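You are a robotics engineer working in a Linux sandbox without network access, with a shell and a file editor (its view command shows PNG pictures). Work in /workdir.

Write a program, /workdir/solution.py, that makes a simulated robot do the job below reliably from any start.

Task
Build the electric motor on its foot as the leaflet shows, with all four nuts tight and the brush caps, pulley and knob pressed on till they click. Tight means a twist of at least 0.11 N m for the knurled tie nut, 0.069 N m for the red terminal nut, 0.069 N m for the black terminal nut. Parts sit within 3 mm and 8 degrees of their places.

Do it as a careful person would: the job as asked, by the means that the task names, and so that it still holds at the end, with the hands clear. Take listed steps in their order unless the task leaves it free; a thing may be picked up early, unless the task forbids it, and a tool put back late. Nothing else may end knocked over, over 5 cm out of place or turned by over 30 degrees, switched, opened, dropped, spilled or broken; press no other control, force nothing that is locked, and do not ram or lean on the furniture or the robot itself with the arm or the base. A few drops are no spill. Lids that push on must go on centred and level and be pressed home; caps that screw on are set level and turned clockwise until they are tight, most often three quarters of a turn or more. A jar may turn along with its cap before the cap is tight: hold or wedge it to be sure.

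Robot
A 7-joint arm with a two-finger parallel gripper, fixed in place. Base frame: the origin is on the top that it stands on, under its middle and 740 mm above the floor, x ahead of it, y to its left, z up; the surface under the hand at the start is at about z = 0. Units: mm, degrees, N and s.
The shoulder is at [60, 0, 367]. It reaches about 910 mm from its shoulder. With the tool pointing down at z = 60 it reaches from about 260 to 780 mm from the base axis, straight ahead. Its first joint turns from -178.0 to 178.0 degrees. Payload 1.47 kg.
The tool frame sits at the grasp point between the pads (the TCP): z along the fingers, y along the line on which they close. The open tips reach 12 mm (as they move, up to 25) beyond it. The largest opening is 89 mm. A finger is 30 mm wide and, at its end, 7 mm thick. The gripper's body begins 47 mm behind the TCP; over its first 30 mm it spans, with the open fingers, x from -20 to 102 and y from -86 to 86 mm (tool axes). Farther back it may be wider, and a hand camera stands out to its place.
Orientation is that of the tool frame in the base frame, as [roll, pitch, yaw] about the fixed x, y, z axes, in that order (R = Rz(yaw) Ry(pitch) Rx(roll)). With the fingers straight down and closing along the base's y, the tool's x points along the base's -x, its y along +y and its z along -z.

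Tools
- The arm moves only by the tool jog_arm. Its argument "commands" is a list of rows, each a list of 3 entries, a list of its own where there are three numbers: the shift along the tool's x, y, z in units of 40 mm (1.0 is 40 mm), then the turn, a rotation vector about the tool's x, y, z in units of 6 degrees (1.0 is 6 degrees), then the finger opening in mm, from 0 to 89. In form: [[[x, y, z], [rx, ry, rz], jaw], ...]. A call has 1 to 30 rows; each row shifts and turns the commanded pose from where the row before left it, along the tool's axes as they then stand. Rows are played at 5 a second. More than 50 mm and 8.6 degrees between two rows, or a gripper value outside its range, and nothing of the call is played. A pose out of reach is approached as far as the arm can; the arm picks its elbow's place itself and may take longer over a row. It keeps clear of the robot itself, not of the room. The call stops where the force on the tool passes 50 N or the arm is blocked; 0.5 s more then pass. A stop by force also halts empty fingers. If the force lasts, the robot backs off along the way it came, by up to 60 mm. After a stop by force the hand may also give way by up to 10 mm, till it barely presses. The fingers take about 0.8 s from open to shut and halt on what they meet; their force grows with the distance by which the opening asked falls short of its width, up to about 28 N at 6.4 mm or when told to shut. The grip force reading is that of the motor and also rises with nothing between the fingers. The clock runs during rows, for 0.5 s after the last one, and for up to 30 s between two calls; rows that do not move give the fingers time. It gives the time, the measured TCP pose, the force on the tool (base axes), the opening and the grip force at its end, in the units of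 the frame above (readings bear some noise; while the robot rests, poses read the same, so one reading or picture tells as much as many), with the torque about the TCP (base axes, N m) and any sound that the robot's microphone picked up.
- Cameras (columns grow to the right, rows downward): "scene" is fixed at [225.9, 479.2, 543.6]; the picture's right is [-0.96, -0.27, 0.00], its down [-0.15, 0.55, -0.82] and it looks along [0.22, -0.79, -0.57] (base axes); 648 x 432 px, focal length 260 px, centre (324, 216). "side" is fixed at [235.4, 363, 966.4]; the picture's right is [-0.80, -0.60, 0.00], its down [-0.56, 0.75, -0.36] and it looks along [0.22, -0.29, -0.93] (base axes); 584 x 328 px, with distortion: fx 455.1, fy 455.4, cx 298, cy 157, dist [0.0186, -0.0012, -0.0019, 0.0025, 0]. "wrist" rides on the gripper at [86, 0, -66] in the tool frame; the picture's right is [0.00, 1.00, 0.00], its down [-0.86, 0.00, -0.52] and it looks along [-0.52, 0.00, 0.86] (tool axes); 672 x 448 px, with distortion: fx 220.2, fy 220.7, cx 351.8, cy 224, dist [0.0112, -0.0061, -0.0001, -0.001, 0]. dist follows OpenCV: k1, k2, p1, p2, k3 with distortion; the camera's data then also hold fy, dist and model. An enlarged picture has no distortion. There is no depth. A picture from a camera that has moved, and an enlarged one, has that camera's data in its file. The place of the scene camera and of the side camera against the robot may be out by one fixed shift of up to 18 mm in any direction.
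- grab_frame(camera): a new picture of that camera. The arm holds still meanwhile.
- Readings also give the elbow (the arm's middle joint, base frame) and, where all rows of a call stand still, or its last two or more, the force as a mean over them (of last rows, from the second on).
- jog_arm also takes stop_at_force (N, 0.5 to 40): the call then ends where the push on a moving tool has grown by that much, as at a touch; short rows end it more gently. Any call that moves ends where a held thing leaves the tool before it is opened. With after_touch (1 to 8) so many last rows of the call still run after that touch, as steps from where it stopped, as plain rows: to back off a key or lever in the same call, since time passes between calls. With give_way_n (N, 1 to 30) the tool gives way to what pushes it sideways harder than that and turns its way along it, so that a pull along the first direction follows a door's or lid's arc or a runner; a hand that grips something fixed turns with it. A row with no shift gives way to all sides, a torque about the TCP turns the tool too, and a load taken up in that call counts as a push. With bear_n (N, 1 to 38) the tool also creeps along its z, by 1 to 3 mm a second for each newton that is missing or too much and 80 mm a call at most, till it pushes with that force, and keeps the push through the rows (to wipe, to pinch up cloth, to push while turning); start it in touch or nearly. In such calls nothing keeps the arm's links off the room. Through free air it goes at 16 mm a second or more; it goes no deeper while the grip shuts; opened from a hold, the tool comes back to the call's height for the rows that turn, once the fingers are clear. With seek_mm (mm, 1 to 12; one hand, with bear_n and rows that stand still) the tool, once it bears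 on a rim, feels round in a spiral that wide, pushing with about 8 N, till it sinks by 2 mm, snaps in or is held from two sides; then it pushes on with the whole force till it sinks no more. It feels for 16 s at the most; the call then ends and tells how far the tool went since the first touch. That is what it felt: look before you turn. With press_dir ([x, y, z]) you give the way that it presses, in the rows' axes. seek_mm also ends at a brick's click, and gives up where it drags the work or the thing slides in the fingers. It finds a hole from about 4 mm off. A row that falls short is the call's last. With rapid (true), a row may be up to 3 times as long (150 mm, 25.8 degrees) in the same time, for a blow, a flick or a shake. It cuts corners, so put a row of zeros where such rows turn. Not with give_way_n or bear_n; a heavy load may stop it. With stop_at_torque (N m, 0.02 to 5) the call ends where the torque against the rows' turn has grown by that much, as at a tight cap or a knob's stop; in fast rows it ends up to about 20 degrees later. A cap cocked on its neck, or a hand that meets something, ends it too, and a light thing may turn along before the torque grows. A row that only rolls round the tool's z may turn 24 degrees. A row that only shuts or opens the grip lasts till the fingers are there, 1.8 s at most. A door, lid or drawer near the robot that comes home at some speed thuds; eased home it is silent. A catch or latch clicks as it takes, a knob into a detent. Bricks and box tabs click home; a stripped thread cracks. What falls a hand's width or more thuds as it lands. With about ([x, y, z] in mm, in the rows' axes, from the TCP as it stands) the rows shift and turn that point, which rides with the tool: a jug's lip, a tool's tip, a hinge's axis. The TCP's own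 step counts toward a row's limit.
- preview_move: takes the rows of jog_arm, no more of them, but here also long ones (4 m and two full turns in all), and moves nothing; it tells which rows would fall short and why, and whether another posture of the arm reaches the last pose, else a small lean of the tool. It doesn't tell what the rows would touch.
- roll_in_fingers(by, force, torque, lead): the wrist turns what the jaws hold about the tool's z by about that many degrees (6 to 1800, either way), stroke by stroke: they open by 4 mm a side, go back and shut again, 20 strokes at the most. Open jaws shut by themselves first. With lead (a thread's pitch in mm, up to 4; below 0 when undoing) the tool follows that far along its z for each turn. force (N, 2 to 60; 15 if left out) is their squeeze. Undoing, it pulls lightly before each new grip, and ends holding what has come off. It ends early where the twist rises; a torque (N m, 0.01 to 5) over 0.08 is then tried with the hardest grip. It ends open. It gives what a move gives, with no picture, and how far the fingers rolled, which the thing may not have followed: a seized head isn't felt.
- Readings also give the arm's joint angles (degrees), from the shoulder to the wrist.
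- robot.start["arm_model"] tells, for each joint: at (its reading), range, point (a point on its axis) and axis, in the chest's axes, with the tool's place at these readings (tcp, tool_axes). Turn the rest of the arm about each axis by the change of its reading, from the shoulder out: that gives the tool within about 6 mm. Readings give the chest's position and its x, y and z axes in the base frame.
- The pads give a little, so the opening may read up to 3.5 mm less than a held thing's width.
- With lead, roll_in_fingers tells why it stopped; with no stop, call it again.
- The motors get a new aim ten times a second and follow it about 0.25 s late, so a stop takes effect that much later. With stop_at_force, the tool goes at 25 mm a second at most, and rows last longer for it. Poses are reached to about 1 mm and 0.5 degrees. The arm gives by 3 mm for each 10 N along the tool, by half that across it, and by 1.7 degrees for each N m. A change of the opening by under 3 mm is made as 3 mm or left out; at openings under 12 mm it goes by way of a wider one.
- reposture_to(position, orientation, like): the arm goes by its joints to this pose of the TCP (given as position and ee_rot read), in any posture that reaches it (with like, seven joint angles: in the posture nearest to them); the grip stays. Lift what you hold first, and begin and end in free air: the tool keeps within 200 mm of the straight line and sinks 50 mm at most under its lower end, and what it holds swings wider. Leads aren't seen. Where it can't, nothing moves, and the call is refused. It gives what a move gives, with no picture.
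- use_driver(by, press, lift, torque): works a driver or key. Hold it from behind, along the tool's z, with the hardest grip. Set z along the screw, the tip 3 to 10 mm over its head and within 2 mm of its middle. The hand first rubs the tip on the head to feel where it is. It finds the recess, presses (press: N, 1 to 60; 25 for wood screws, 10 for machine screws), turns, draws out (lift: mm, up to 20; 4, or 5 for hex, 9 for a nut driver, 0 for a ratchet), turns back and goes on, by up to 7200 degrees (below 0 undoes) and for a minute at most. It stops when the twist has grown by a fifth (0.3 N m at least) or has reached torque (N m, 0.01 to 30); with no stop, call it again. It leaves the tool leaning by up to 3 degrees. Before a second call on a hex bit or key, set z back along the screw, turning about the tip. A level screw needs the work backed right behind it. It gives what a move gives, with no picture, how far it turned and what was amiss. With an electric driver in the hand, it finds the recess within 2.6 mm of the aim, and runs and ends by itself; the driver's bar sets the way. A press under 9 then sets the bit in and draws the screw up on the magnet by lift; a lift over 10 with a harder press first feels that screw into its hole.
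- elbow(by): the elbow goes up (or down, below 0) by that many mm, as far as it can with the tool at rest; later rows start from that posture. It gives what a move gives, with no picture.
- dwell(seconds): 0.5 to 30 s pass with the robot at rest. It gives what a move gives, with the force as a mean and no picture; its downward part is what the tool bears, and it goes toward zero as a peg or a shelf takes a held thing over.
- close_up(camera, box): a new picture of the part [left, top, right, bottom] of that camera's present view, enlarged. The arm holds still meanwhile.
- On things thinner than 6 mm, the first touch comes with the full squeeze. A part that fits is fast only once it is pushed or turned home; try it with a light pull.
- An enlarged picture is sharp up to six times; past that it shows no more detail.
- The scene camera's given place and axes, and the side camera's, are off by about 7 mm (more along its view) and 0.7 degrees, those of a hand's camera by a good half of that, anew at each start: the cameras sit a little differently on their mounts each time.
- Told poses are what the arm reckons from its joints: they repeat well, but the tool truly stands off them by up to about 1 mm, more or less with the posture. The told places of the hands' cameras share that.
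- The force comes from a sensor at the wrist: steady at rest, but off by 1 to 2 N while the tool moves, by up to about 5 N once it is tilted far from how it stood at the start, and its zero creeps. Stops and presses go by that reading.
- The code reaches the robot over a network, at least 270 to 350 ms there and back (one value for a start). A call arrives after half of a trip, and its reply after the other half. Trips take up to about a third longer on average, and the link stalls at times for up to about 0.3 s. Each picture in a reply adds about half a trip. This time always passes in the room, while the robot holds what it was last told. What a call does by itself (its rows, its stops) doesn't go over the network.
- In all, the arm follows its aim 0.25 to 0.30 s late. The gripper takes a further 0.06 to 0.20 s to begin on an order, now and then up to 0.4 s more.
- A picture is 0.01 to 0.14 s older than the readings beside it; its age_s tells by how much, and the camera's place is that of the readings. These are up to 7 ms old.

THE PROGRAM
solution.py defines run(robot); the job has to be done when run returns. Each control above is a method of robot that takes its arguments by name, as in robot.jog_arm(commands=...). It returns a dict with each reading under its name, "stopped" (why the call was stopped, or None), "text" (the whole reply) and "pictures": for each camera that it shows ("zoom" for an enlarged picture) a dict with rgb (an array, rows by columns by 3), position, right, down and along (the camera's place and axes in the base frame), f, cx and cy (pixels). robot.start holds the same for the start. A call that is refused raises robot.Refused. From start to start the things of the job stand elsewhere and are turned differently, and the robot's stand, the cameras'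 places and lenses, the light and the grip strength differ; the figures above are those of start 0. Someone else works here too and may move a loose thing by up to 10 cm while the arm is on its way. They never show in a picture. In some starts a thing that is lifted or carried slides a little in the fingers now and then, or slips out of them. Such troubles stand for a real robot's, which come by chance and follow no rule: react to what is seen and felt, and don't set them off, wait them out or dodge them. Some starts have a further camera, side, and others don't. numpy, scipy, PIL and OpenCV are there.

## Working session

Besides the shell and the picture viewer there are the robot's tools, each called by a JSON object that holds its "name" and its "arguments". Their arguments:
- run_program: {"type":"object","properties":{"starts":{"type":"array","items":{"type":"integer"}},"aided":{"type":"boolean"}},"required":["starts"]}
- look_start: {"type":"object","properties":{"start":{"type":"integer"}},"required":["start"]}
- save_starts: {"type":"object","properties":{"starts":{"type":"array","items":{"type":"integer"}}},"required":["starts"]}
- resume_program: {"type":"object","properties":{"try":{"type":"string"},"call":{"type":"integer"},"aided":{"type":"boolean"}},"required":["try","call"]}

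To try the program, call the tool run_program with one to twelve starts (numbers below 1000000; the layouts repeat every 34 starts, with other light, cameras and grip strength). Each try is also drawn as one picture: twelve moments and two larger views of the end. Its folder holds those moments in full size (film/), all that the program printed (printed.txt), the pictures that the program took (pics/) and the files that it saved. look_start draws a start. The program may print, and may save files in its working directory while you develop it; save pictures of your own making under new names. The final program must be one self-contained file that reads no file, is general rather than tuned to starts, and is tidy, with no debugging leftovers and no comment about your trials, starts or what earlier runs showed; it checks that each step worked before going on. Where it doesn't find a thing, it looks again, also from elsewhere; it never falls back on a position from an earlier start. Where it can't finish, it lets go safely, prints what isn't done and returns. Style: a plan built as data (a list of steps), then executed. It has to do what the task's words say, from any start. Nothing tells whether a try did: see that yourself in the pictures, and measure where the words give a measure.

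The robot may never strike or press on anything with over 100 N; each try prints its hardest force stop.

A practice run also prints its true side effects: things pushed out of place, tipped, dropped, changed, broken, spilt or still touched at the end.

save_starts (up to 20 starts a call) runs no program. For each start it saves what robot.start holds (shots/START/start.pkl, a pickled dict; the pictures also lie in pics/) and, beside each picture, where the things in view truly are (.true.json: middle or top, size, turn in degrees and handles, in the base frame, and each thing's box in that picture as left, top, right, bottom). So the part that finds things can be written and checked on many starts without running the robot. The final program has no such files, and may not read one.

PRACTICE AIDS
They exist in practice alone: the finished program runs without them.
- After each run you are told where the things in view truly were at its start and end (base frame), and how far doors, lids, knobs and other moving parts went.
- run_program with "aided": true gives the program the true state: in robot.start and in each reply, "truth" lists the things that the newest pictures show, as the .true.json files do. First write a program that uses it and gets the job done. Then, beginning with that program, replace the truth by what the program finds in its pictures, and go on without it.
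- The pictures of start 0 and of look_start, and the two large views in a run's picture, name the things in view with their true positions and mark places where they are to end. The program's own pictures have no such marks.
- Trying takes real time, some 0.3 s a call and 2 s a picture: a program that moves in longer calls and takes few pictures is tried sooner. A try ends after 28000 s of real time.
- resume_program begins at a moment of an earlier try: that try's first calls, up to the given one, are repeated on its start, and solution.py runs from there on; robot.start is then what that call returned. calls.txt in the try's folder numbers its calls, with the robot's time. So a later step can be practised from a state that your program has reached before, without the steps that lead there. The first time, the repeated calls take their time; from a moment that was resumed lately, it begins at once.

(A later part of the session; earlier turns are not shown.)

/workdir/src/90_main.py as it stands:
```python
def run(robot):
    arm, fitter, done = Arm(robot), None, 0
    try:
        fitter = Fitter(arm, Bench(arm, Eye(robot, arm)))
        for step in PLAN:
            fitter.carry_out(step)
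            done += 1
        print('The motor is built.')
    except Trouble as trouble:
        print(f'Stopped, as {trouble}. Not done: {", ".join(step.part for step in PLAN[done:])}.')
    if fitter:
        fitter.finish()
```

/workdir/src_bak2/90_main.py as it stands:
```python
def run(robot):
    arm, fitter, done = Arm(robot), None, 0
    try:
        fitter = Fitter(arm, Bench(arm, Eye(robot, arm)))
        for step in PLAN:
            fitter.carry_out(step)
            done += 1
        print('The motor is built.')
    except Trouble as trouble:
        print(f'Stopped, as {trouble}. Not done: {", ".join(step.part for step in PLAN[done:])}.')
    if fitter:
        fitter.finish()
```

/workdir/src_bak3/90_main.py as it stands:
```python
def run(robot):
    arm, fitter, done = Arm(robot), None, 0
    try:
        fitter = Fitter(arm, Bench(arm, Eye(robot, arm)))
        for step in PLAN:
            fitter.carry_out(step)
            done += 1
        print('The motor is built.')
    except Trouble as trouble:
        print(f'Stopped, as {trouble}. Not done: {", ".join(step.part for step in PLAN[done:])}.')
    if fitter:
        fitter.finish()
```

```bash
cd /workdir; cat build.sh dev.sh; wc -l src/*
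```

```text
#!/bin/bash
# usage: build.sh [extra files appended instead of src/9*]
cd /workdir
if [ $# -eq 0 ]; then files="src/[0-9]*.py"; else files="src/[0-8]*.py $*"; fi
python3 - $files <<'P'
import sys
open('/workdir/solution.py','w').write('\n\n'.join(open(f).read().strip('\n')+'\n' for f in sys.argv[1:]))
P
python3 -m py_compile solution.py && wc -l solution.py
#!/bin/bash
# dev build: full program + hooks (+ extra files)
cd /workdir && ./build.sh src/90_main.py dev/common.py dev/hooks.py "$@"
    11 src/00_head.py
   216 src/10_geometry.py
    73 src/20_shapes.py
    48 src/25_plan.py
   150 src/30_view.py
   214 src/40_arm.py
    39 src/45_eye.py
   103 src/50_foot.py
   117 src/60_room.py
   261 src/65_find.py
   242 src/70_survey.py
   252 src/75_grasp.py
   296 src/80_fitter.py
    12 src/90_main.py
  2034 total
```

```bash
cd /workdir; cat src/00_head.py src/10_geometry.py src/20_shapes.py src/25_plan.py
```

```text
"""Builds the electric motor on its foot, step by step as the leaflet shows."""

from collections import namedtuple
from functools import lru_cache
from itertools import islice

import cv2
import numpy as np
from scipy import ndimage
from scipy.optimize import least_squares
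from scipy.spatial.transform import Rotation
# ---------------------------------------------------------------- geometry

UP = np.array([0.0, 0.0, 1.0])


def vec(*parts):
    return np.hstack(parts).astype(float)


def unit(v):
    return v / np.maximum(np.linalg.norm(v, axis=-1, keepdims=True), 1e-12)


def wrap(angle, period=360.0):
    return (angle + period / 2) % period - period / 2


def bearing(v):
    return float(np.degrees(np.arctan2(v[1], v[0])))


def turn(degrees):
    """The rotation matrix of a rotation vector given in degrees."""
    return cv2.Rodrigues(np.radians(np.asarray(degrees, float)))[0]


def turn_of(matrix):
    return np.degrees(Rotation.from_matrix(matrix).as_rotvec())


def spin(yaw):
    return turn([0, 0, yaw])


def pointing_down(yaw):
    """Tool axes with the fingers straight down and the camera's side at this bearing."""
    return spin(yaw) @ np.diag([1.0, -1.0, -1.0])


class Pose:
    """A place and three axes; calling it carries points out of its frame."""

    def __init__(self, p=(0, 0, 0), R=None):
        self.p = np.array(p, float)
        self.R = np.eye(3) if R is None else np.array(R, float)

    def __call__(self, points):
        return np.asarray(points, float) @ self.R.T + self.p

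    def __mul__(self, other):
        return Pose(self(other.p), self.R @ other.R)

    def inside(self, points):
        return (np.asarray(points, float) - self.p) @ self.R

    def inverse(self):
        return Pose(-self.p @ self.R, self.R.T)

    def shifted(self, shift):
        return Pose(self.p + shift, self.R)

    def raised(self, height):
        return self.shifted(height * UP)

    def at_height(self, z):
        return Pose(vec(self.p[:2], z), self.R)

    def towards(self, other, share):
        return Pose(self.p + share * (other.p - self.p), self.R @ turn(share * turn_of(self.R.T @ other.R)))

    def apart(self, other):
        return np.linalg.norm(other.p - self.p), np.linalg.norm(turn_of(self.R.T @ other.R))

    @property
    def yaw(self):
        return bearing(self.R[:, 0])

    @property
    def lean(self):
        return float(np.degrees(np.arccos(np.clip(self.R[2, 2], -1, 1))))


def flat(x, y, z=0.0, yaw=0.0):
    return Pose([x, y, z], spin(yaw))


def ring(radius, count):
    angle = (np.arange(count) + 0.5) * 2 * np.pi / count
    return radius * np.stack([np.cos(angle), np.sin(angle)], 1)


def lattice(*axes):
    return np.stack(np.meshgrid(*axes, indexing='ij'), -1)


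def spread(low, high, step):
    return np.linspace(low, high, int(np.ceil((high - low) / step)) + 1)


def with_z(xy, z):
    xy = np.asarray(xy, float)
    return np.concatenate([xy, np.broadcast_to(np.asarray(z, float), xy.shape[:-1])[..., None]], -1)


class Solid:
    """An upright prism, round (a radius) or a polygon (anticlockwise), with round holes (x, y, radius).

    marks tells which of its edges a picture shows well: t top rim, b bottom rim, s sides, h holes.
    """

    def __init__(self, outline, low, high, at=(0, 0), holes=(), marks='tbsh'):
        self.round = np.isscalar(outline)
        self.corners = (ring(outline, 24) if self.round else np.array(outline, float)) + at
        self.middle = self.corners.mean(0)
        self.radius = np.linalg.norm(self.corners - self.middle, axis=1).max()
        self.low, self.high, self.holes, self.marks = low, high, holes, marks

    def beyond(self, xy):
        """How far these points lie outside the outline (below 0 inside)."""
        if self.round:
            return np.linalg.norm(xy - self.middle, axis=-1) - self.radius
        side = np.roll(self.corners, -1, 0) - self.corners
        rel = xy[..., None, :] - self.corners
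        along = np.clip((rel * side).sum(-1) / (side * side).sum(-1), 0, 1)
        distance = np.linalg.norm(rel - along[..., None] * side, axis=-1).min(-1)
        straddles = (rel[..., 1] >= 0) != (rel[..., 1] >= side[:, 1])
        left = (rel[..., 0] * side[:, 1] - rel[..., 1] * side[:, 0]) * np.sign(side[:, 1]) < 0
        return np.where((straddles & left).sum(-1) % 2 == 1, -distance, distance)

    def distance(self, points):
        out = self.beyond(points[..., :2])
        over = np.maximum(points[..., 2] - self.high, self.low - points[..., 2])
        return np.hypot(np.maximum(out, 0), np.maximum(over, 0)) + np.minimum(np.maximum(out, over), 0)

    def hides(self, points, eye, slack=-0.15):
        """Whether the solid, grown by slack, stands between these points and the eye."""
        ray = eye - points
        rise = np.where(np.abs(ray[:, 2]) < 1e-6, 1e-6, ray[:, 2])
        ends = (np.array([[self.low - slack], [self.high + slack]]) - points[:, 2]) / rise
        first, last = np.clip(ends.min(0), 0, 1), np.clip(ends.max(0), 0, 1)
        across, offset = ray[:, :2], points[:, :2] - self.middle
        nearest = np.clip(-(offset * across).sum(1) / ((across * across).sum(1) + 1e-9), first, last)
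        hit = (last > first) & (np.linalg.norm(offset + nearest[:, None] * across, axis=1) < self.radius + slack)
        if not self.round and hit.any():
            share = first[hit, None] + (last - first)[hit, None] * np.linspace(0, 1, 9)
            hit[hit] = self.beyond(points[hit, None, :2] + share[..., None] * across[hit, None]).min(1) < slack
        return hit

    def rim(self, step):
        """Points along the outline and the way that it runs there."""
        if self.round:
            return circle_rim(self.middle, self.radius, step)
        points, ways = [], []
        for a, b in zip(self.corners, np.roll(self.corners, -1, 0)):
            count = max(1, int(np.linalg.norm(b - a) / step))
            points.append(a + (b - a) * ((np.arange(count) + 0.5) / count)[:, None])
            ways.append(np.tile(unit(b - a), (count, 1)))
        return np.vstack(points), np.vstack(ways)

    def skin(self, step):
        """Points all over its outside."""
        low, high = self.corners.min(0), self.corners.max(0)
        face = lattice(*[spread(a, b, step) for a, b in zip(low, high)]).reshape(-1, 2)
        face = face[self.beyond(face) < 0.01]
        rim = self.rim(step)[0]
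        return np.vstack([with_z(face, self.low), with_z(face, self.high)]
                         + [with_z(rim, z) for z in spread(self.low, self.high, step)])

    def edges(self, eye, step):
        """Lists of (points, directions) on the edges that face the eye."""
        found = []
        xy, way = self.rim(step)
        facing = ((eye[:2] - xy) * way[:, ::-1] * [1, -1]).sum(1) > 0
        for mark, z, open_side in (('t', self.high, eye[2] > self.high), ('b', self.low, eye[2] < self.low)):
            if mark in self.marks:
                keep = facing | open_side
                found.append((with_z(xy[keep], z), with_z(way[keep], 0)))
        if 'h' in self.marks and not self.low <= eye[2] <= self.high:
            for x, y, radius in self.holes:
                xy, way = circle_rim(np.array([x, y]), radius, step * 0.6)
                found.append((with_z(xy, self.high if eye[2] > self.high else self.low), with_z(way, 0)))
        reach = np.linalg.norm(eye[:2] - self.middle)
        if 's' in self.marks and self.round and reach > 2 * self.radius:
            to_eye, sine = unit(eye[:2] - self.middle), self.radius / reach
            count = max(1, int((self.high - self.low) * reach / np.linalg.norm(eye - vec(self.middle, 0)) / step))
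            z = self.low + (self.high - self.low) * (np.arange(count) + 0.5) / count
            for side in (-1, 1):
                out = sine * to_eye + side * np.sqrt(1 - sine ** 2) * to_eye[::-1] * [-1, 1]
                found.append((with_z(np.tile(self.middle + self.radius * out, (count, 1)), z), np.tile(UP, (count, 1))))
        return found


def circle_rim(centre, radius, step):
    out = ring(1.0, max(10, int(2 * np.pi * radius / step)))
    return centre + radius * out, out[:, ::-1] * [-1, 1]


def slab(length, width, corner=0.0):
    x, y = length / 2, width / 2
    if not corner:
        return [(x, -y), (x, y), (-x, y), (-x, -y)]
    return mirrored([(x - corner, -y), (x, corner - y), (x, y - corner), (x - corner, y)])


def mirrored(half):
    return list(half) + [(-x, y) for x, y in reversed(half)]


def hidden(points, eye, screens, slack=-0.15):
    """Which points the (pose, solids) pairs hide from the eye."""
    out = np.zeros(len(points), bool)
    for pose, solids in screens:
        local, local_eye = pose.inside(points), pose.inside(eye)
        for solid in solids:
            out |= solid.hides(local, local_eye, slack)
    return out
# ---------------------------------------------------------------- the kit

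PLATE_TOP = 14.0
ROD, PIN, HOLDER, FRONT = 42.0, (24.0, 41.0), 13.0, -52.0
RED_POST, BLACK_POST, SWITCH_POST = (-58.0, FRONT), (-14.0, FRONT), (48.0, FRONT)


def post(radius, low, tip, flat_radius, at=(0, 0)):
    """A pin with a pointed end."""
    return [Solid(radius, low, tip - 2.2, at, marks='s'), Solid(flat_radius, tip - 2.2, tip, at, marks='t')]


FOOT = [Solid(slab(152, 132, 3), 0, 13, (0, -6.3), marks=''),
        Solid(slab(146, 126, 3), 13, PLATE_TOP, (0, -6.3), marks=''),
        Solid(slab(190, 18), 0, 5, marks=''),
        Solid(9, PLATE_TOP, 24, holes=[(0, 0, 2.2)]),
        Solid(11, PLATE_TOP, 19, RED_POST), Solid(11, PLATE_TOP, 19, BLACK_POST),
        Solid(17, PLATE_TOP, 17, SWITCH_POST),
        *post(2.5, 19, 26, 1.4, RED_POST), *post(2.5, 19, 26, 1.4, BLACK_POST), *post(2, 17, 38, 0.9, SWITCH_POST),
        *post(2.5, PLATE_TOP, 75, 1.4, (-ROD, 0)), *post(2.5, PLATE_TOP, 75, 1.4, (ROD, 0)),
        *post(2, PLATE_TOP, 34, 0.9, (-PIN[0], PIN[1])), *post(2, PLATE_TOP, 34, 0.9, PIN)]
FOOT_HOLES = np.array([(12.7 * i, 12.7 * j - 6.0, PLATE_TOP - 0.5) for i in range(-5, 6) for j in range(-4, 5)
                       if (j > -3 or 0 <= i <= 2) and not (j in (0, 1) and abs(i) in (0, 3))])

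TERMINAL_NUT = [Solid(9.3, 0, 1.5, holes=[(0, 0, 2.7), (0, 0, 4.5)], marks='bh'),
                Solid(9.3, 1.5, 12, holes=[(0, 0, 2.85)], marks='tsh')]
SHAPES = {
    'steel spacer': [Solid(6.9, 0, 11.9, holes=[(0, 0, 3)])],
    'brass spacer': [Solid(6.9, 0, 15.9, holes=[(0, 0, 3)])],
    'field core': [Solid(mirrored([(30, -27), (52, -14), (52, 14), (41, 20.5), (41, 50), (38, 53), (30.5, 53),
                                   (30.5, 27)]), 0, 18, holes=[(-ROD, 0, 2.8), (ROD, 0, 2.8), (0, 0, 19.5)])],
    'field coil': [Solid(slab(11, 24, 1.5), 0, 43, (x, 0), [(x, 0, 2.4)]) for x in (-24, 24)]
    + [Solid(slab(37, 17), 13, 29, marks='')],
    'armature': [Solid(17, 33, 39.6, marks='ts'), Solid(18, 12, 29, marks='bs'), Solid(2, 0, 12, marks=''),
                 *post(2, 39.6, 86, 0.9)],
    'brush plate': [Solid(mirrored([(16, -24), (53, -9), (53, 9), (16, 24)]), 0, 2.9, marks='th',
                          holes=[(-ROD, 0, 2.9), (ROD, 0, 2.9), (0, 0, 2.4)])]
    + [Solid(4.8, 2.9, 11, (0, y), [(0, y, 3.3)], marks='th') for y in (-HOLDER, HOLDER)],
    'tie nut': [Solid(9.6, 0.8, 10, holes=[(0, 0, 2.8)]), Solid(8.3, 0, 0.8, holes=[(0, 0, 2.8)], marks='bh')],
    'carbon brush': [Solid(3, 0, 16), Solid(3, 16, 24, marks='ts')],
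    'brush cap': [Solid(7, 0, 1, holes=[(0, 0, 5.2)], marks='bh'), Solid(7, 1, 16.5, marks='ts')],
    'pulley': [Solid(13, 0, 2, holes=[(0, 0, 2.4)], marks='bh'), Solid(13, 2, 9.3, marks='t'), Solid(6, 9.3, 12.8)],
    'red nut': TERMINAL_NUT,
    'black nut': TERMINAL_NUT,
    'switch wheel': [Solid(15.5, 0, 2.5, marks='t'), Solid(6.8, 2.5, 12, holes=[(0, 0, 2.4)])],
    'switch knob': [Solid(8, 0, 11.5, holes=[(0, 0, 2.4)]), Solid(6.5, 11.5, 13, marks='t')],
    'brush block': [Solid(slab(72, 28, 3), 0, 12)],
    'spare block': [Solid(slab(48, 48, 3), 0, 13, holes=[(0, 0, 2.2)])],
}

PLATE_REST = [Solid(slab(70, 44), 0, 9)]
ALIKE_ENDS = ('steel spacer', 'brass spacer', 'field core', 'field coil')

# Lightness, red against green and yellow against blue of each kind (of a brush's copper end), as against the bench.
PAINTS = {
    'steel spacer': (-0.2, 0.02, 0.01), 'brass spacer': (-0.3, 0.15, 0.38), 'field core': (-0.15, 0.05, 0.04),
    'field coil': (-0.6, 0.39, 0.18), 'armature': (-0.35, 0.18, 0.11), 'brush plate': (-0.25, 0.37, 0.17),
    'tie nut': (-0.1, 0.13, 0.42), 'carbon brush': (-0.4, 0.35, 0.28), 'brush cap': (-0.65, 0.02, 0.01),
    'pulley': (-0.2, -0.27, 0.02), 'red nut': (-0.45, 0.67, 0.03), 'black nut': (-0.65, 0.02, 0.01),
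    'switch wheel': (0, 0.43, 0.4), 'switch knob': (0, 0.08, 0.15), 'brush block': (0, 0.3, 0.35),
    'spare block': (0, 0.3, 0.35),
}

# How things may rest, as (tilt, height of what they rest on): the usual way first, then on a side or upside down.
RESTS = {kind: [((0, 0), 0), ((0, 90), 0), ((0, 180), 0)] for kind in SHAPES}
RESTS.update({
    'field core': [((0, 0), 0), ((0, 180), 0)],
    'field coil': [((0, 0), 0), ((90, 0), 0), ((180, 0), 0)],
    'armature': [((0, 0), 0), ((0, 35), 0), ((0, 90), 0)],
    'brush plate': [((0, 0), 9), ((0, 0), 0), ((0, 180), 0)],
    'carbon brush': [((0, 90), 0), ((0, 0), 0)],
    'brush block': [((0, 0), 0)], 'spare block': [((0, 0), 0)],
})
# How a part is gripped: across this width, the finger tips this high over its underside (a leaning hand's lower
# corner no lower than floor), closing along this bearing of its own frame (None for round parts). The pads can
# touch it between the two heights of span, at this x of the part. A spare grip only serves to move it into the open.
Grip = namedtuple('Grip', 'width tips floor closing span x', defaults=(0,))
GRIPS = {
    'steel spacer': Grip(13.8, 2, 1.6, None, (0, 12)),
    'brass spacer': Grip(13.8, 3, 1.6, None, (0, 16)),
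    'field core': Grip(54, 3, 1.6, 90, (0, 18)),
    'field coil': Grip(59, 32.5, 32, 0, (26, 43)),
    'armature': Grip(4, 52, 44, None, (48, 82)),
    'brush plate': Grip(48, -3, -7.4, 90, (0, 3)),
    'tie nut': Grip(19.2, 2, 1.6, None, (1, 10)),
    'carbon brush': Grip(6, 14, 13, None, (4, 24)),
    'brush cap': Grip(14, 4, 2, None, (0, 16)),
    'pulley': Grip(26, 1.6, 1.6, None, (0, 9)),
    'red nut': Grip(19.4, 2.5, 1.6, None, (0, 12)),
    'black nut': Grip(19.4, 2.5, 1.6, None, (0, 12)),
    'switch wheel': Grip(13.6, 4.2, 4, None, (3, 12)),
    'switch knob': Grip(16, 2.5, 1.6, None, (0, 11.5)),
}
SPARE_GRIPS = {'field coil': [Grip(24, 22, 12, 90, (5, 43), x) for x in (-24, 24)]}

# ---------------------------------------------------------------- the plan

# A step sets a part at a place of the foot. Its underside meets the pin or hole at the height entry, is let go at
# rest and ends at seat: by itself, screwed down to a torque (N m), or pressed till it clicks.
Step = namedtuple('Step', 'part at entry rest seat torque click', defaults=(0, False))
PLAN = [
    Step('steel spacer', (-ROD, 0), 75, 14, 14),
    Step('steel spacer', (ROD, 0), 75, 14, 14),
    Step('field core', (0, 0), 75, 26, 26),
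    Step('brass spacer', (-ROD, 0), 75, 44, 44),
    Step('brass spacer', (ROD, 0), 75, 44, 44),
    Step('field coil', (0, PIN[1]), 34, 14, 14),
    Step('armature', (0, 0), 34, 16, 16),
    Step('brush plate', (0, 0), 102, 60, 60),
    Step('tie nut', (-ROD, 0), 75, 68, 63, torque=0.15),
    Step('tie nut', (ROD, 0), 75, 68, 63, torque=0.15),
    Step('carbon brush', (0, HOLDER), 71, 60, 55.6),
    Step('carbon brush', (0, -HOLDER), 71, 60, 55.6),
    Step('brush cap', (0, HOLDER), 79.6, 67.2, 66, click=True),
    Step('brush cap', (0, -HOLDER), 79.6, 67.2, 66, click=True),
    Step('pulley', (0, 0), 102, 93.5, 92.3, click=True),
    Step('black nut', BLACK_POST, 26, 24, 19, torque=0.11),
    Step('red nut', RED_POST, 26, 24, 19, torque=0.11),
    Step('switch wheel', SWITCH_POST, 38, 17, 17),
    Step('switch knob', SWITCH_POST, 38, 30.4, 29.3, click=True),
]
```

```bash
cd /workdir; cat src/30_view.py src/40_arm.py src/45_eye.py
```

```text
# ---------------------------------------------------------------- pictures

class View:
    """A picture with its camera. The mount corrects the camera's told place."""

    def __init__(self, picture, mount=None, screens=()):
        self.rgb = np.ascontiguousarray(picture['rgb'])
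        u, _, vt = np.linalg.svd(np.stack([picture['right'], picture['down'], picture['along']], 1))
        self.told = Pose(picture['position'], u @ vt)
        self.camera = self.told * (mount or Pose())
        self.focal = np.array([picture['f'], picture.get('fy', picture['f'])], float)
        self.centre = np.array([picture['cx'], picture['cy']], float) - 0.5
        self.dist = picture.get('dist')
        self.size = np.array(self.rgb.shape[1::-1])
        self.screens = list(screens)

    @property
    def eye(self):
        return self.camera.p

    def project(self, points, camera=None):
        local = (camera or self.camera).inside(points)
        xy = local[..., :2] / np.maximum(local[..., 2:], 1e-3)
        if self.dist is not None:
            k1, k2, p1, p2, k3 = self.dist
            x, y = xy[..., 0], xy[..., 1]
            r = np.minimum(x * x + y * y, 4.0)
            xy = xy * (1 + r * (k1 + r * (k2 + r * k3)))[..., None] + (r < 4.0)[..., None] * np.stack(
                [2 * p1 * x * y + p2 * (r + 2 * x * x), p1 * (r + 2 * y * y) + 2 * p2 * x * y], -1)
        return np.clip(xy * self.focal + self.centre, -1e4, 1e4)

    def on_level(self, pixels, z):
        """Where the rays of these pixels meet the level z."""
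        xy = (np.asarray(pixels, float) - self.centre) / self.focal
        ray = with_z(xy, 1) @ self.camera.R.T
        return self.eye + ray * ((z - self.eye[2]) / ray[..., 2])[..., None]

    def holds(self, pixels, margin=2):
        return ((pixels >= margin) & (pixels <= self.size - 1 - margin)).all(-1)

    def scale(self, point):
        """Pixels to the millimetre at this point."""
        return self.focal[0] / max(self.camera.inside(point)[2], 1.0)

    @lru_cache(maxsize=8)
    def tone(self, blur):
        """The picture, smoothed, on a scale on which light and shade keep a contrast's size."""
        return np.log(cv2.GaussianBlur(self.rgb.astype(np.float32), (0, 0), blur) + 24)

    def sample(self, pixels, image=None):
        image = self.rgb if image is None else image
        grid = pixels.reshape(-1, pixels.shape[-2], 2).astype(np.float32)
        rows = [cv2.remap(image, grid[i:i + 30000], None, cv2.INTER_LINEAR, borderMode=cv2.BORDER_REPLICATE)
                for i in range(0, len(grid), 30000)]
        return np.concatenate(rows).reshape(pixels.shape[:-1] + image.shape[2:])

    def edges(self, solids, pose, step, screens=()):
        """Points (in the thing's frame) on its edges in plain sight, and the edges' normals in the picture."""
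        eye = pose.inside(self.eye)
        found = [edge for solid in solids for edge in solid.edges(eye, step)]
        points, ways = np.vstack([edge[0] for edge in found]), np.vstack([edge[1] for edge in found])
        pixels = self.project(pose(points))
        keep = self.holds(pixels, 4) & ~hidden(points, eye, [(Pose(), solids)])
        keep &= ~hidden(pose(points), self.eye, self.screens + list(screens), 0.4)
        along = unit(self.project(pose(points + 0.1 * ways)) - pixels)
        return points[keep], along[keep, ::-1] * [-1, 1]

    def contrast(self, pixels, normals, offsets, blur):
        """The colour step across each edge at these offsets along its normal, smoothed along the edge."""
        along = normals[:, ::-1] * [1, -1]
        line = pixels[:, None] + normals[:, None] * offsets[None, :, None]
        image, step = self.tone(blur), 0
        for slide in (-1.2 * blur, 1.2 * blur):
            centre = line + slide * along[:, None]
            step = step + (self.sample(centre + blur * normals[:, None], image)
                           - self.sample(centre - blur * normals[:, None], image))
        return np.linalg.norm(step, axis=-1) / 2

    def find_edges(self, pixels, normals, reach):
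        """For each expected edge, the offset in pixels of the likeliest true one, and its contrast."""
        blur = 1.0 if reach < 9 else 2.0
        offsets = np.arange(-np.ceil(reach) - 1, np.ceil(reach) + 1.1, 0.5 * blur)
        step = self.contrast(pixels, normals, offsets, blur)
        before, here, after = step[:, :-2], step[:, 1:-1], step[:, 2:]
        merit = ((here >= before) & (here > after)) * np.sqrt(here) * np.exp(-0.7 * (offsets[1:-1] / reach) ** 2)
        rows, best = np.arange(len(pixels)), merit.argmax(1)
        before, here, after = before[rows, best], here[rows, best], after[rows, best]
        between = 0.5 * (before - after) / np.minimum(before + after - 2 * here, -1e-6)
        return offsets[best + 1] + np.clip(between, -1, 1) * 0.5 * blur, here * (merit.max(1) > 0)


Fit = namedtuple('Fit', 'pose support seen')
FAINT = 0.035


def sharpness(view, solids, pose, screens=()):
    """For points on a thing's edges, how sharply the picture shows them (0 to 1) and how much they tell of its height."""
    points, normals = view.edges(solids, pose, sum(2 * solid.radius for solid in solids) / 130, screens)
    if not len(points):
        return np.zeros((2, 0))
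    pixels = view.project(pose(points))
    steps = view.contrast(pixels, normals, np.array([-1, -0.25, 0, 0.25, 1]) * view.scale(pose.p), 1.0)
    ridge = np.maximum(steps[:, 1:4].max(1) - steps[:, [0, 4]].mean(1), 0)
    return np.stack([ridge / (ridge + 2 * FAINT), (unit(view.project(pose(points) + UP) - pixels) * normals).sum(1) ** 2])


def nudged(pose, change):
    return Pose(pose.p + change[:3], turn(change[3:]) @ pose.R)


def steps_from(reach):
    """Ever smaller distances within which to look for an edge."""
    return [size for size in (4, 2.5, 1.5, 1, 0.6, 0.4) if size <= reach]


def fit_edges(views, solids, pose, freedom, reaches, screens=()):
    """Moves a thing till its edges lie on the pictures' edges.

    freedom gives, for shifts along and turns about the base's axes, how far each may plausibly go (0: fixed).
    The support is the share of its edges that the pictures bear out.
    """
    freedom = np.array(freedom, float)
    free = np.flatnonzero(freedom)
    change, support, seen = np.zeros(6), 0.0, 0
    step = max(0.8, sum(np.ptp(solid.corners, axis=0).max() for solid in solids) / 110)
    for reach in reaches:
        now, rows, gaps, strengths = nudged(pose, change), [], [], []
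        for view in views:
            points, normals = view.edges(solids, now, step, screens)
            if len(points):
                pixels, scale = view.project(now(points)), view.scale(now.p)
                offsets, strength = view.find_edges(pixels, normals, max(reach * scale, 1.5))
                slopes = [((view.project(nudged(pose, change + 0.01 * np.eye(6)[i])(points)) - pixels)
                           * normals).sum(1) / 0.01 for i in free]
                width = max(reach * scale / 3, 0.6)
                rows.append(np.stack(slopes, 1) / width)
                gaps.append(offsets / width)
                strengths.append(strength)
        seen = sum(map(len, gaps))
        if seen < 12:
            return Fit(now, 0.0, seen)
        rows, gaps, strength = np.vstack(rows), np.hstack(gaps), np.hstack(strengths)
        trust, move = np.clip(strength / (3 * FAINT), 0, 1) ** 2, np.zeros(len(free))
        for _ in range(8):
            weight = 0.25 * trust / (1 + (gaps - rows @ move) ** 2) ** 1.5
            move = np.linalg.solve(rows.T @ (rows * weight[:, None]) + np.diag(freedom[free] ** -2.0),
                                   rows.T @ (weight * gaps) - change[free] / freedom[free] ** 2)
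        change[free] += move
        support = float(np.mean((np.abs(gaps - rows @ move) < 1.6) * np.clip(strength / FAINT - 0.7, 0, 1)))
    return Fit(nudged(pose, change), support, seen)
# ---------------------------------------------------------------- the arm

WIDEST = 89.0
TWIST_LIMIT = 160.0


class Trouble(Exception):
    """A step did not work out as planned."""


def tip_reach(gap):
    """How far the finger tips reach beyond the TCP at this opening."""
    return np.sqrt(55.0 ** 2 - (gap / 2 - 9) ** 2) - 30.0


def hand_boxes(gap, narrowest=None):
    """The hand as boxes [low corner, high corner] in the tool frame, over a range of openings."""
    narrowest = gap if narrowest is None else narrowest
    inner, outer = narrowest / 2, gap / 2
    tip, short = max(tip_reach(gap), tip_reach(narrowest)), min(tip_reach(gap), tip_reach(narrowest))
    finger = [(16, 0, 7, 11, 0), (16, 0, 15, 43, 10.5), (15, 2, 20, 53, 42), (15, 2, 36, 76, 51), (8, 30, 55, 100, 60)]
    boxes = []
    for x, near, far, back, front in finger:
        boxes.append([(-x, inner + near, short - back), (x, outer + far, tip - front)])
        boxes.append([(-x, -outer - far, short - back), (x, -inner - near, tip - front)])
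    return np.array(boxes + [[(-28, -53, -90), (28, 53, -47)], [(-39, -53, -160), (39, 53, -90)],
                             [(-63, -19, -130), (-30, 19, -88)], [(74, -18, -110), (116, 18, -70)],
                             [(30, -8, -140), (90, 8, -92)], [(-46, -46, -300), (46, 46, -160)]], float)


def hand_solids(gap):
    return [Solid(slab(*(high - low)[:2]), low[2], high[2], (low + high)[:2] / 2) for low, high in hand_boxes(gap)[:11]]


@lru_cache(maxsize=None)
def hand_points(gap, narrowest):
    """Points on those faces of the hand that can meet something under it."""
    points = []
    for low, high in hand_boxes(gap, narrowest):
        step = 2.0 if high[2] > -20 else 3.8 if high[2] > -130 else 9.0
        x, y, z = [spread(a, b, step) for a, b in zip(low, high)]
        points += [lattice(x, y, z[-1:]).reshape(-1, 3), lattice(x[[0, -1]], y, z[::2]).reshape(-1, 3)]
    return np.vstack(points)


def swing_of(tool):
    """The rotation vector, level, that leans a tool pointing straight down into this one."""
    axis = np.cross(-UP, tool.R[:, 2])
    return unit(axis) * np.degrees(np.arctan2(np.linalg.norm(axis), -tool.R[2, 2]))


def heading_of(tool):
    return bearing((turn(-swing_of(tool)) @ tool.R)[:, 0])


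def postures_between(first, last):
    return first + spread(0, 1, 2.5 / max(np.abs(last - first)[:-1].max(), 25))[:, None] * (last - first)


class Linkage:
    """What the arm's joints can do."""

    def __init__(self, start):
        model, chest = start['arm_model'], Pose(start['chest position'], np.transpose(start['chest axes']))
        self.at, self.limits = np.array(model['at']), np.array(model['range'])
        self.points, self.axes = chest(model['point']), np.array(model['axis']) @ chest.R.T
        self.tool = chest * Pose(model['tcp'], np.transpose(model['tool_axes']))
        self.shoulder, elbow, wrist = self.points[[1, 3, 5]]
        self.longest = np.linalg.norm(elbow - self.shoulder) + np.linalg.norm(wrist - elbow)
        self.hand_length = (self.tool.p - wrist) @ self.axes[6]
        self.wrist_offset = np.linalg.norm(np.cross(self.tool.p - wrist, self.axes[6]))

    def place(self, joints):
        """The tool's pose and the joints' points and axes in this posture."""
        carry, points, axes = Pose(), [], []
        for point, axis, change in zip(self.points, self.axes, joints - self.at):
            points.append(carry(point))
            axes.append(carry.R @ axis)
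            swung = turn(axis * change)
            carry = carry * Pose(point - swung @ point, swung)
        return carry * self.tool, np.array(points), np.array(axes)

    def posture(self, tool, near=None):
        """The joint angles for a pose, near those given or with elbow and wrist rolled least; None if there are none."""
        first = vec(self.bearing_of(self.wrist_of(tool)), 20, 0, 110, 0, 50, -self.twist_of(tool)) if near is None else near
        joints, stiffness = first, np.array([0, 0, 60.0, 0, 30.0, 0, 0])
        for _ in range(40):
            now, points, axes = self.place(joints)
            miss = vec(tool.p - now.p, 200 * np.radians(turn_of(tool.R @ now.R.T)))
            slopes = np.hstack([np.cross(axes, now.p - points), 200 * axes])
            step = np.degrees(np.linalg.solve(slopes @ slopes.T + np.diag(stiffness + 40),
                                              slopes @ miss - stiffness * np.radians(joints - first)))
            joints = joints + step / max(1, np.abs(step).max() / 25)
            if np.abs(step).max() < 0.3:
                break
        within = (joints > self.limits[:, 0] + 4).all() and (joints < self.limits[:, 1] - 4).all()
        return joints if np.linalg.norm(miss) < 4 and (within or near is not None) else None

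    def forearm(self, joints):
        """Points around the forearm's sides and underside."""
        elbow, wrist = self.place(joints)[1][[3, 5]]
        line = wrist + np.linspace(0, 1, 12)[:, None] * (elbow - wrist)
        return (line[:, None] + np.vstack([with_z(ring(50, 8), -20), [0, 0, -55]])).reshape(-1, 3)

    def bearing_of(self, point):
        return bearing(point - self.shoulder)

    def twist_of(self, tool):
        """The camera's side against the way out from the shoulder; the last joint can't pass 180 degrees."""
        return wrap(heading_of(tool) - self.bearing_of(tool.p))

    def wrist_of(self, tool):
        out, along = spin(self.bearing_of(tool.p))[:, 0], tool.R[:, 2]
        return tool.p - self.hand_length * along - self.wrist_offset * unit(out - (out @ along) * along)

    def slack(self, tool):
        """By how much the arm could still stretch at this pose, and fold without the elbow swinging far back."""
        span = self.wrist_of(tool) - self.shoulder
        nearest = 125 + 0.6 * np.clip(span[2] + 50, 0, 260)
        return self.longest - 6 - np.linalg.norm(span), span @ spin(self.bearing_of(tool.p))[:, 0] - nearest

    def within_reach(self, tool):
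        """The nearest pose, in or out from the shoulder, that the arm reaches with ease."""
        out = spin(self.bearing_of(tool.p))[:, 0]
        for _ in range(150):
            stretch, fold = self.slack(tool)
            if stretch > 4 and fold > 0:
                break
            tool = tool.shifted(out * (3 if fold <= 0 else -3))
        return tool


class Arm:
    """Moves the hand through poses of the base frame and keeps the latest readings."""

    def __init__(self, robot):
        self.robot, self.linkage, self.sounds = robot, Linkage(robot.start), []
        self.read(robot.start)
        self.aim, self.jaw = self.tool, min(self.gap, WIDEST)

    def read(self, reply):
        self.tool = Pose(reply['position'], Rotation.from_euler('xyz', reply['ee_rot'], degrees=True).as_matrix())
        self.gap, self.joints, self.stopped = reply['finger_gap'], np.array(reply['joint angles']), reply['stopped']
        self.force = np.array(reply.get('mean force', reply['contact_force']), float)
        self.sounds += [line for line in reply['text'].splitlines() if line.startswith('heard')]

    def rows(self, path, step):
        """Rows of jog_arm through a path of poses, finger openings (numbers) and pauses (None)."""
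        rows, here = [], self.aim
        for item in path:
            if not isinstance(item, Pose):
                self.jaw = self.jaw if item is None else float(np.clip(item, 0, WIDEST))
                rows.append([[0, 0, 0], [0, 0, 0], self.jaw])
                continue
            start, (shift, angle) = here, here.apart(item)
            count = int(max(1, np.ceil(shift / step), np.ceil(angle / 8.3)))
            for i in range(count):
                there = start.towards(item, (i + 1) / count)
                rows.append([(here.inside(there.p) / 40).tolist(), (turn_of(here.R.T @ there.R) / 6).tolist(), self.jaw])
                here = there
        return rows, here

    def play(self, *path, step=40.0, bound=False, **options):
        """Goes along the path. Returns whether the arm got to its end unstopped.

        In free air the measured pose corrects the reckoning of the commanded one; not so where the hand is bound.
        """
        rows, goal = self.rows(path, step)
        for i in range(0, len(rows), 30):
            self.read(self.robot.jog_arm(commands=rows[i:i + 30], **options))
            if self.stopped:
                break
        shift, angle = goal.apart(self.tool)
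        arrived = not self.stopped and shift < 6 and angle < 3
        self.aim = goal.towards(self.tool, 0 if options or bound else 0.25) if arrived else self.tool
        return arrived

    def go(self, *path, **manner):
        """Goes along a path on which nothing is to be met."""
        if not self.play(*path, **manner):
            raise Trouble('the arm was held up on its way')

    def bear(self, force, rows, *path, **options):
        """Presses straight down with this force, however the hand leans: for so many rows, then along the path."""
        self.play(*[None] * rows, *path, bear_n=force, press_dir=(-self.tool.R[2]).tolist(), **options)
        self.aim = self.tool

    def back_off(self, height):
        """Goes straight up out of a touch."""
        self.play(self.aim.raised(height), None, step=6)
        self.aim = self.tool

    def settle(self, goal, within=0.45):
        """Brings the measured pose close to the goal; the joints stick a little, so each try starts from above."""
        for _ in range(3):
            miss = goal.p - self.tool.p
            if np.linalg.norm(miss[:2]) < within and abs(miss[2]) < 0.8 and goal.apart(self.tool)[1] < 0.45:
                break
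            aim = Pose(self.aim.p + 0.7 * miss, turn(0.7 * turn_of(goal.R @ self.tool.R.T)) @ self.aim.R)
            self.play(aim.raised(3), aim, None)

    def swing(self, goal):
        """Goes by the joints to the goal, through air that is known to be free, and takes the upright posture."""
        like = self.linkage.posture(goal)
        if like is None:
            raise Trouble('a pose is out of reach')
        angles = Rotation.from_matrix(goal.R).as_euler('xyz', degrees=True)
        try:
            self.read(self.robot.reposture_to(position=goal.p.tolist(), orientation=angles.tolist(), like=like.tolist()))
            self.aim = self.tool
        except self.robot.Refused:
            self.go(*[self.linkage.place(joints)[0] for joints in postures_between(self.joints, like)[1:-1]], goal)
        if self.stopped:
            raise Trouble('the arm was held up on its way')
# ---------------------------------------------------------------- the cameras

class Eye:
    """Takes pictures and knows how the hand's camera sits."""

    def __init__(self, robot, arm):
        self.robot, self.arm, self.mount = robot, arm, Pose()
        self.wide = {name: View(picture) for name, picture in robot.start['pictures'].items()}
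        self.seat = arm.tool.inverse() * self.wide['wrist'].told

    def camera_at(self, tool):
        return tool * self.seat * self.mount

    def view_of(self, picture, camera):
        if camera != 'wrist':
            return View(picture)
        return View(picture, self.mount, [(self.arm.tool, hand_solids(self.arm.gap))])

    def frame(self, camera='wrist'):
        return self.view_of(self.robot.grab_frame(camera=camera)['pictures'][camera], camera)

    def enlarged(self, middle, zoom, camera='wrist'):
        size = self.wide[camera].size
        half = size / zoom / 2
        middle = np.clip(middle, half, size - half)
        reply = self.robot.close_up(camera=camera, box=vec(middle - half, middle + half).round(2).tolist())
        return self.view_of(reply['pictures']['zoom'], camera)

    def look_at(self, point, span, camera='wrist'):
        """A close-up that shows at least this many millimetres around the point, top to bottom."""
        wide = self.wide[camera]
        pose = self.camera_at(self.arm.tool) if camera == 'wrist' else wide.camera
        zoom = np.clip(wide.size[1] * pose.inside(point)[2] / (wide.focal[0] * span), 1.05, 6)
        return self.enlarged(wide.project(point, pose) + 0.5, zoom, camera)

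    def stance(self, point, height, heading, lean=0.0, back=40.0):
        """A pose for looking at a point: the camera's side at this heading, the TCP that far back from the point."""
        axes = pointing_down(heading) @ turn([0, lean, 0])
        return self.arm.linkage.within_reach(Pose(point - axes @ [back, 0, height], axes))
```

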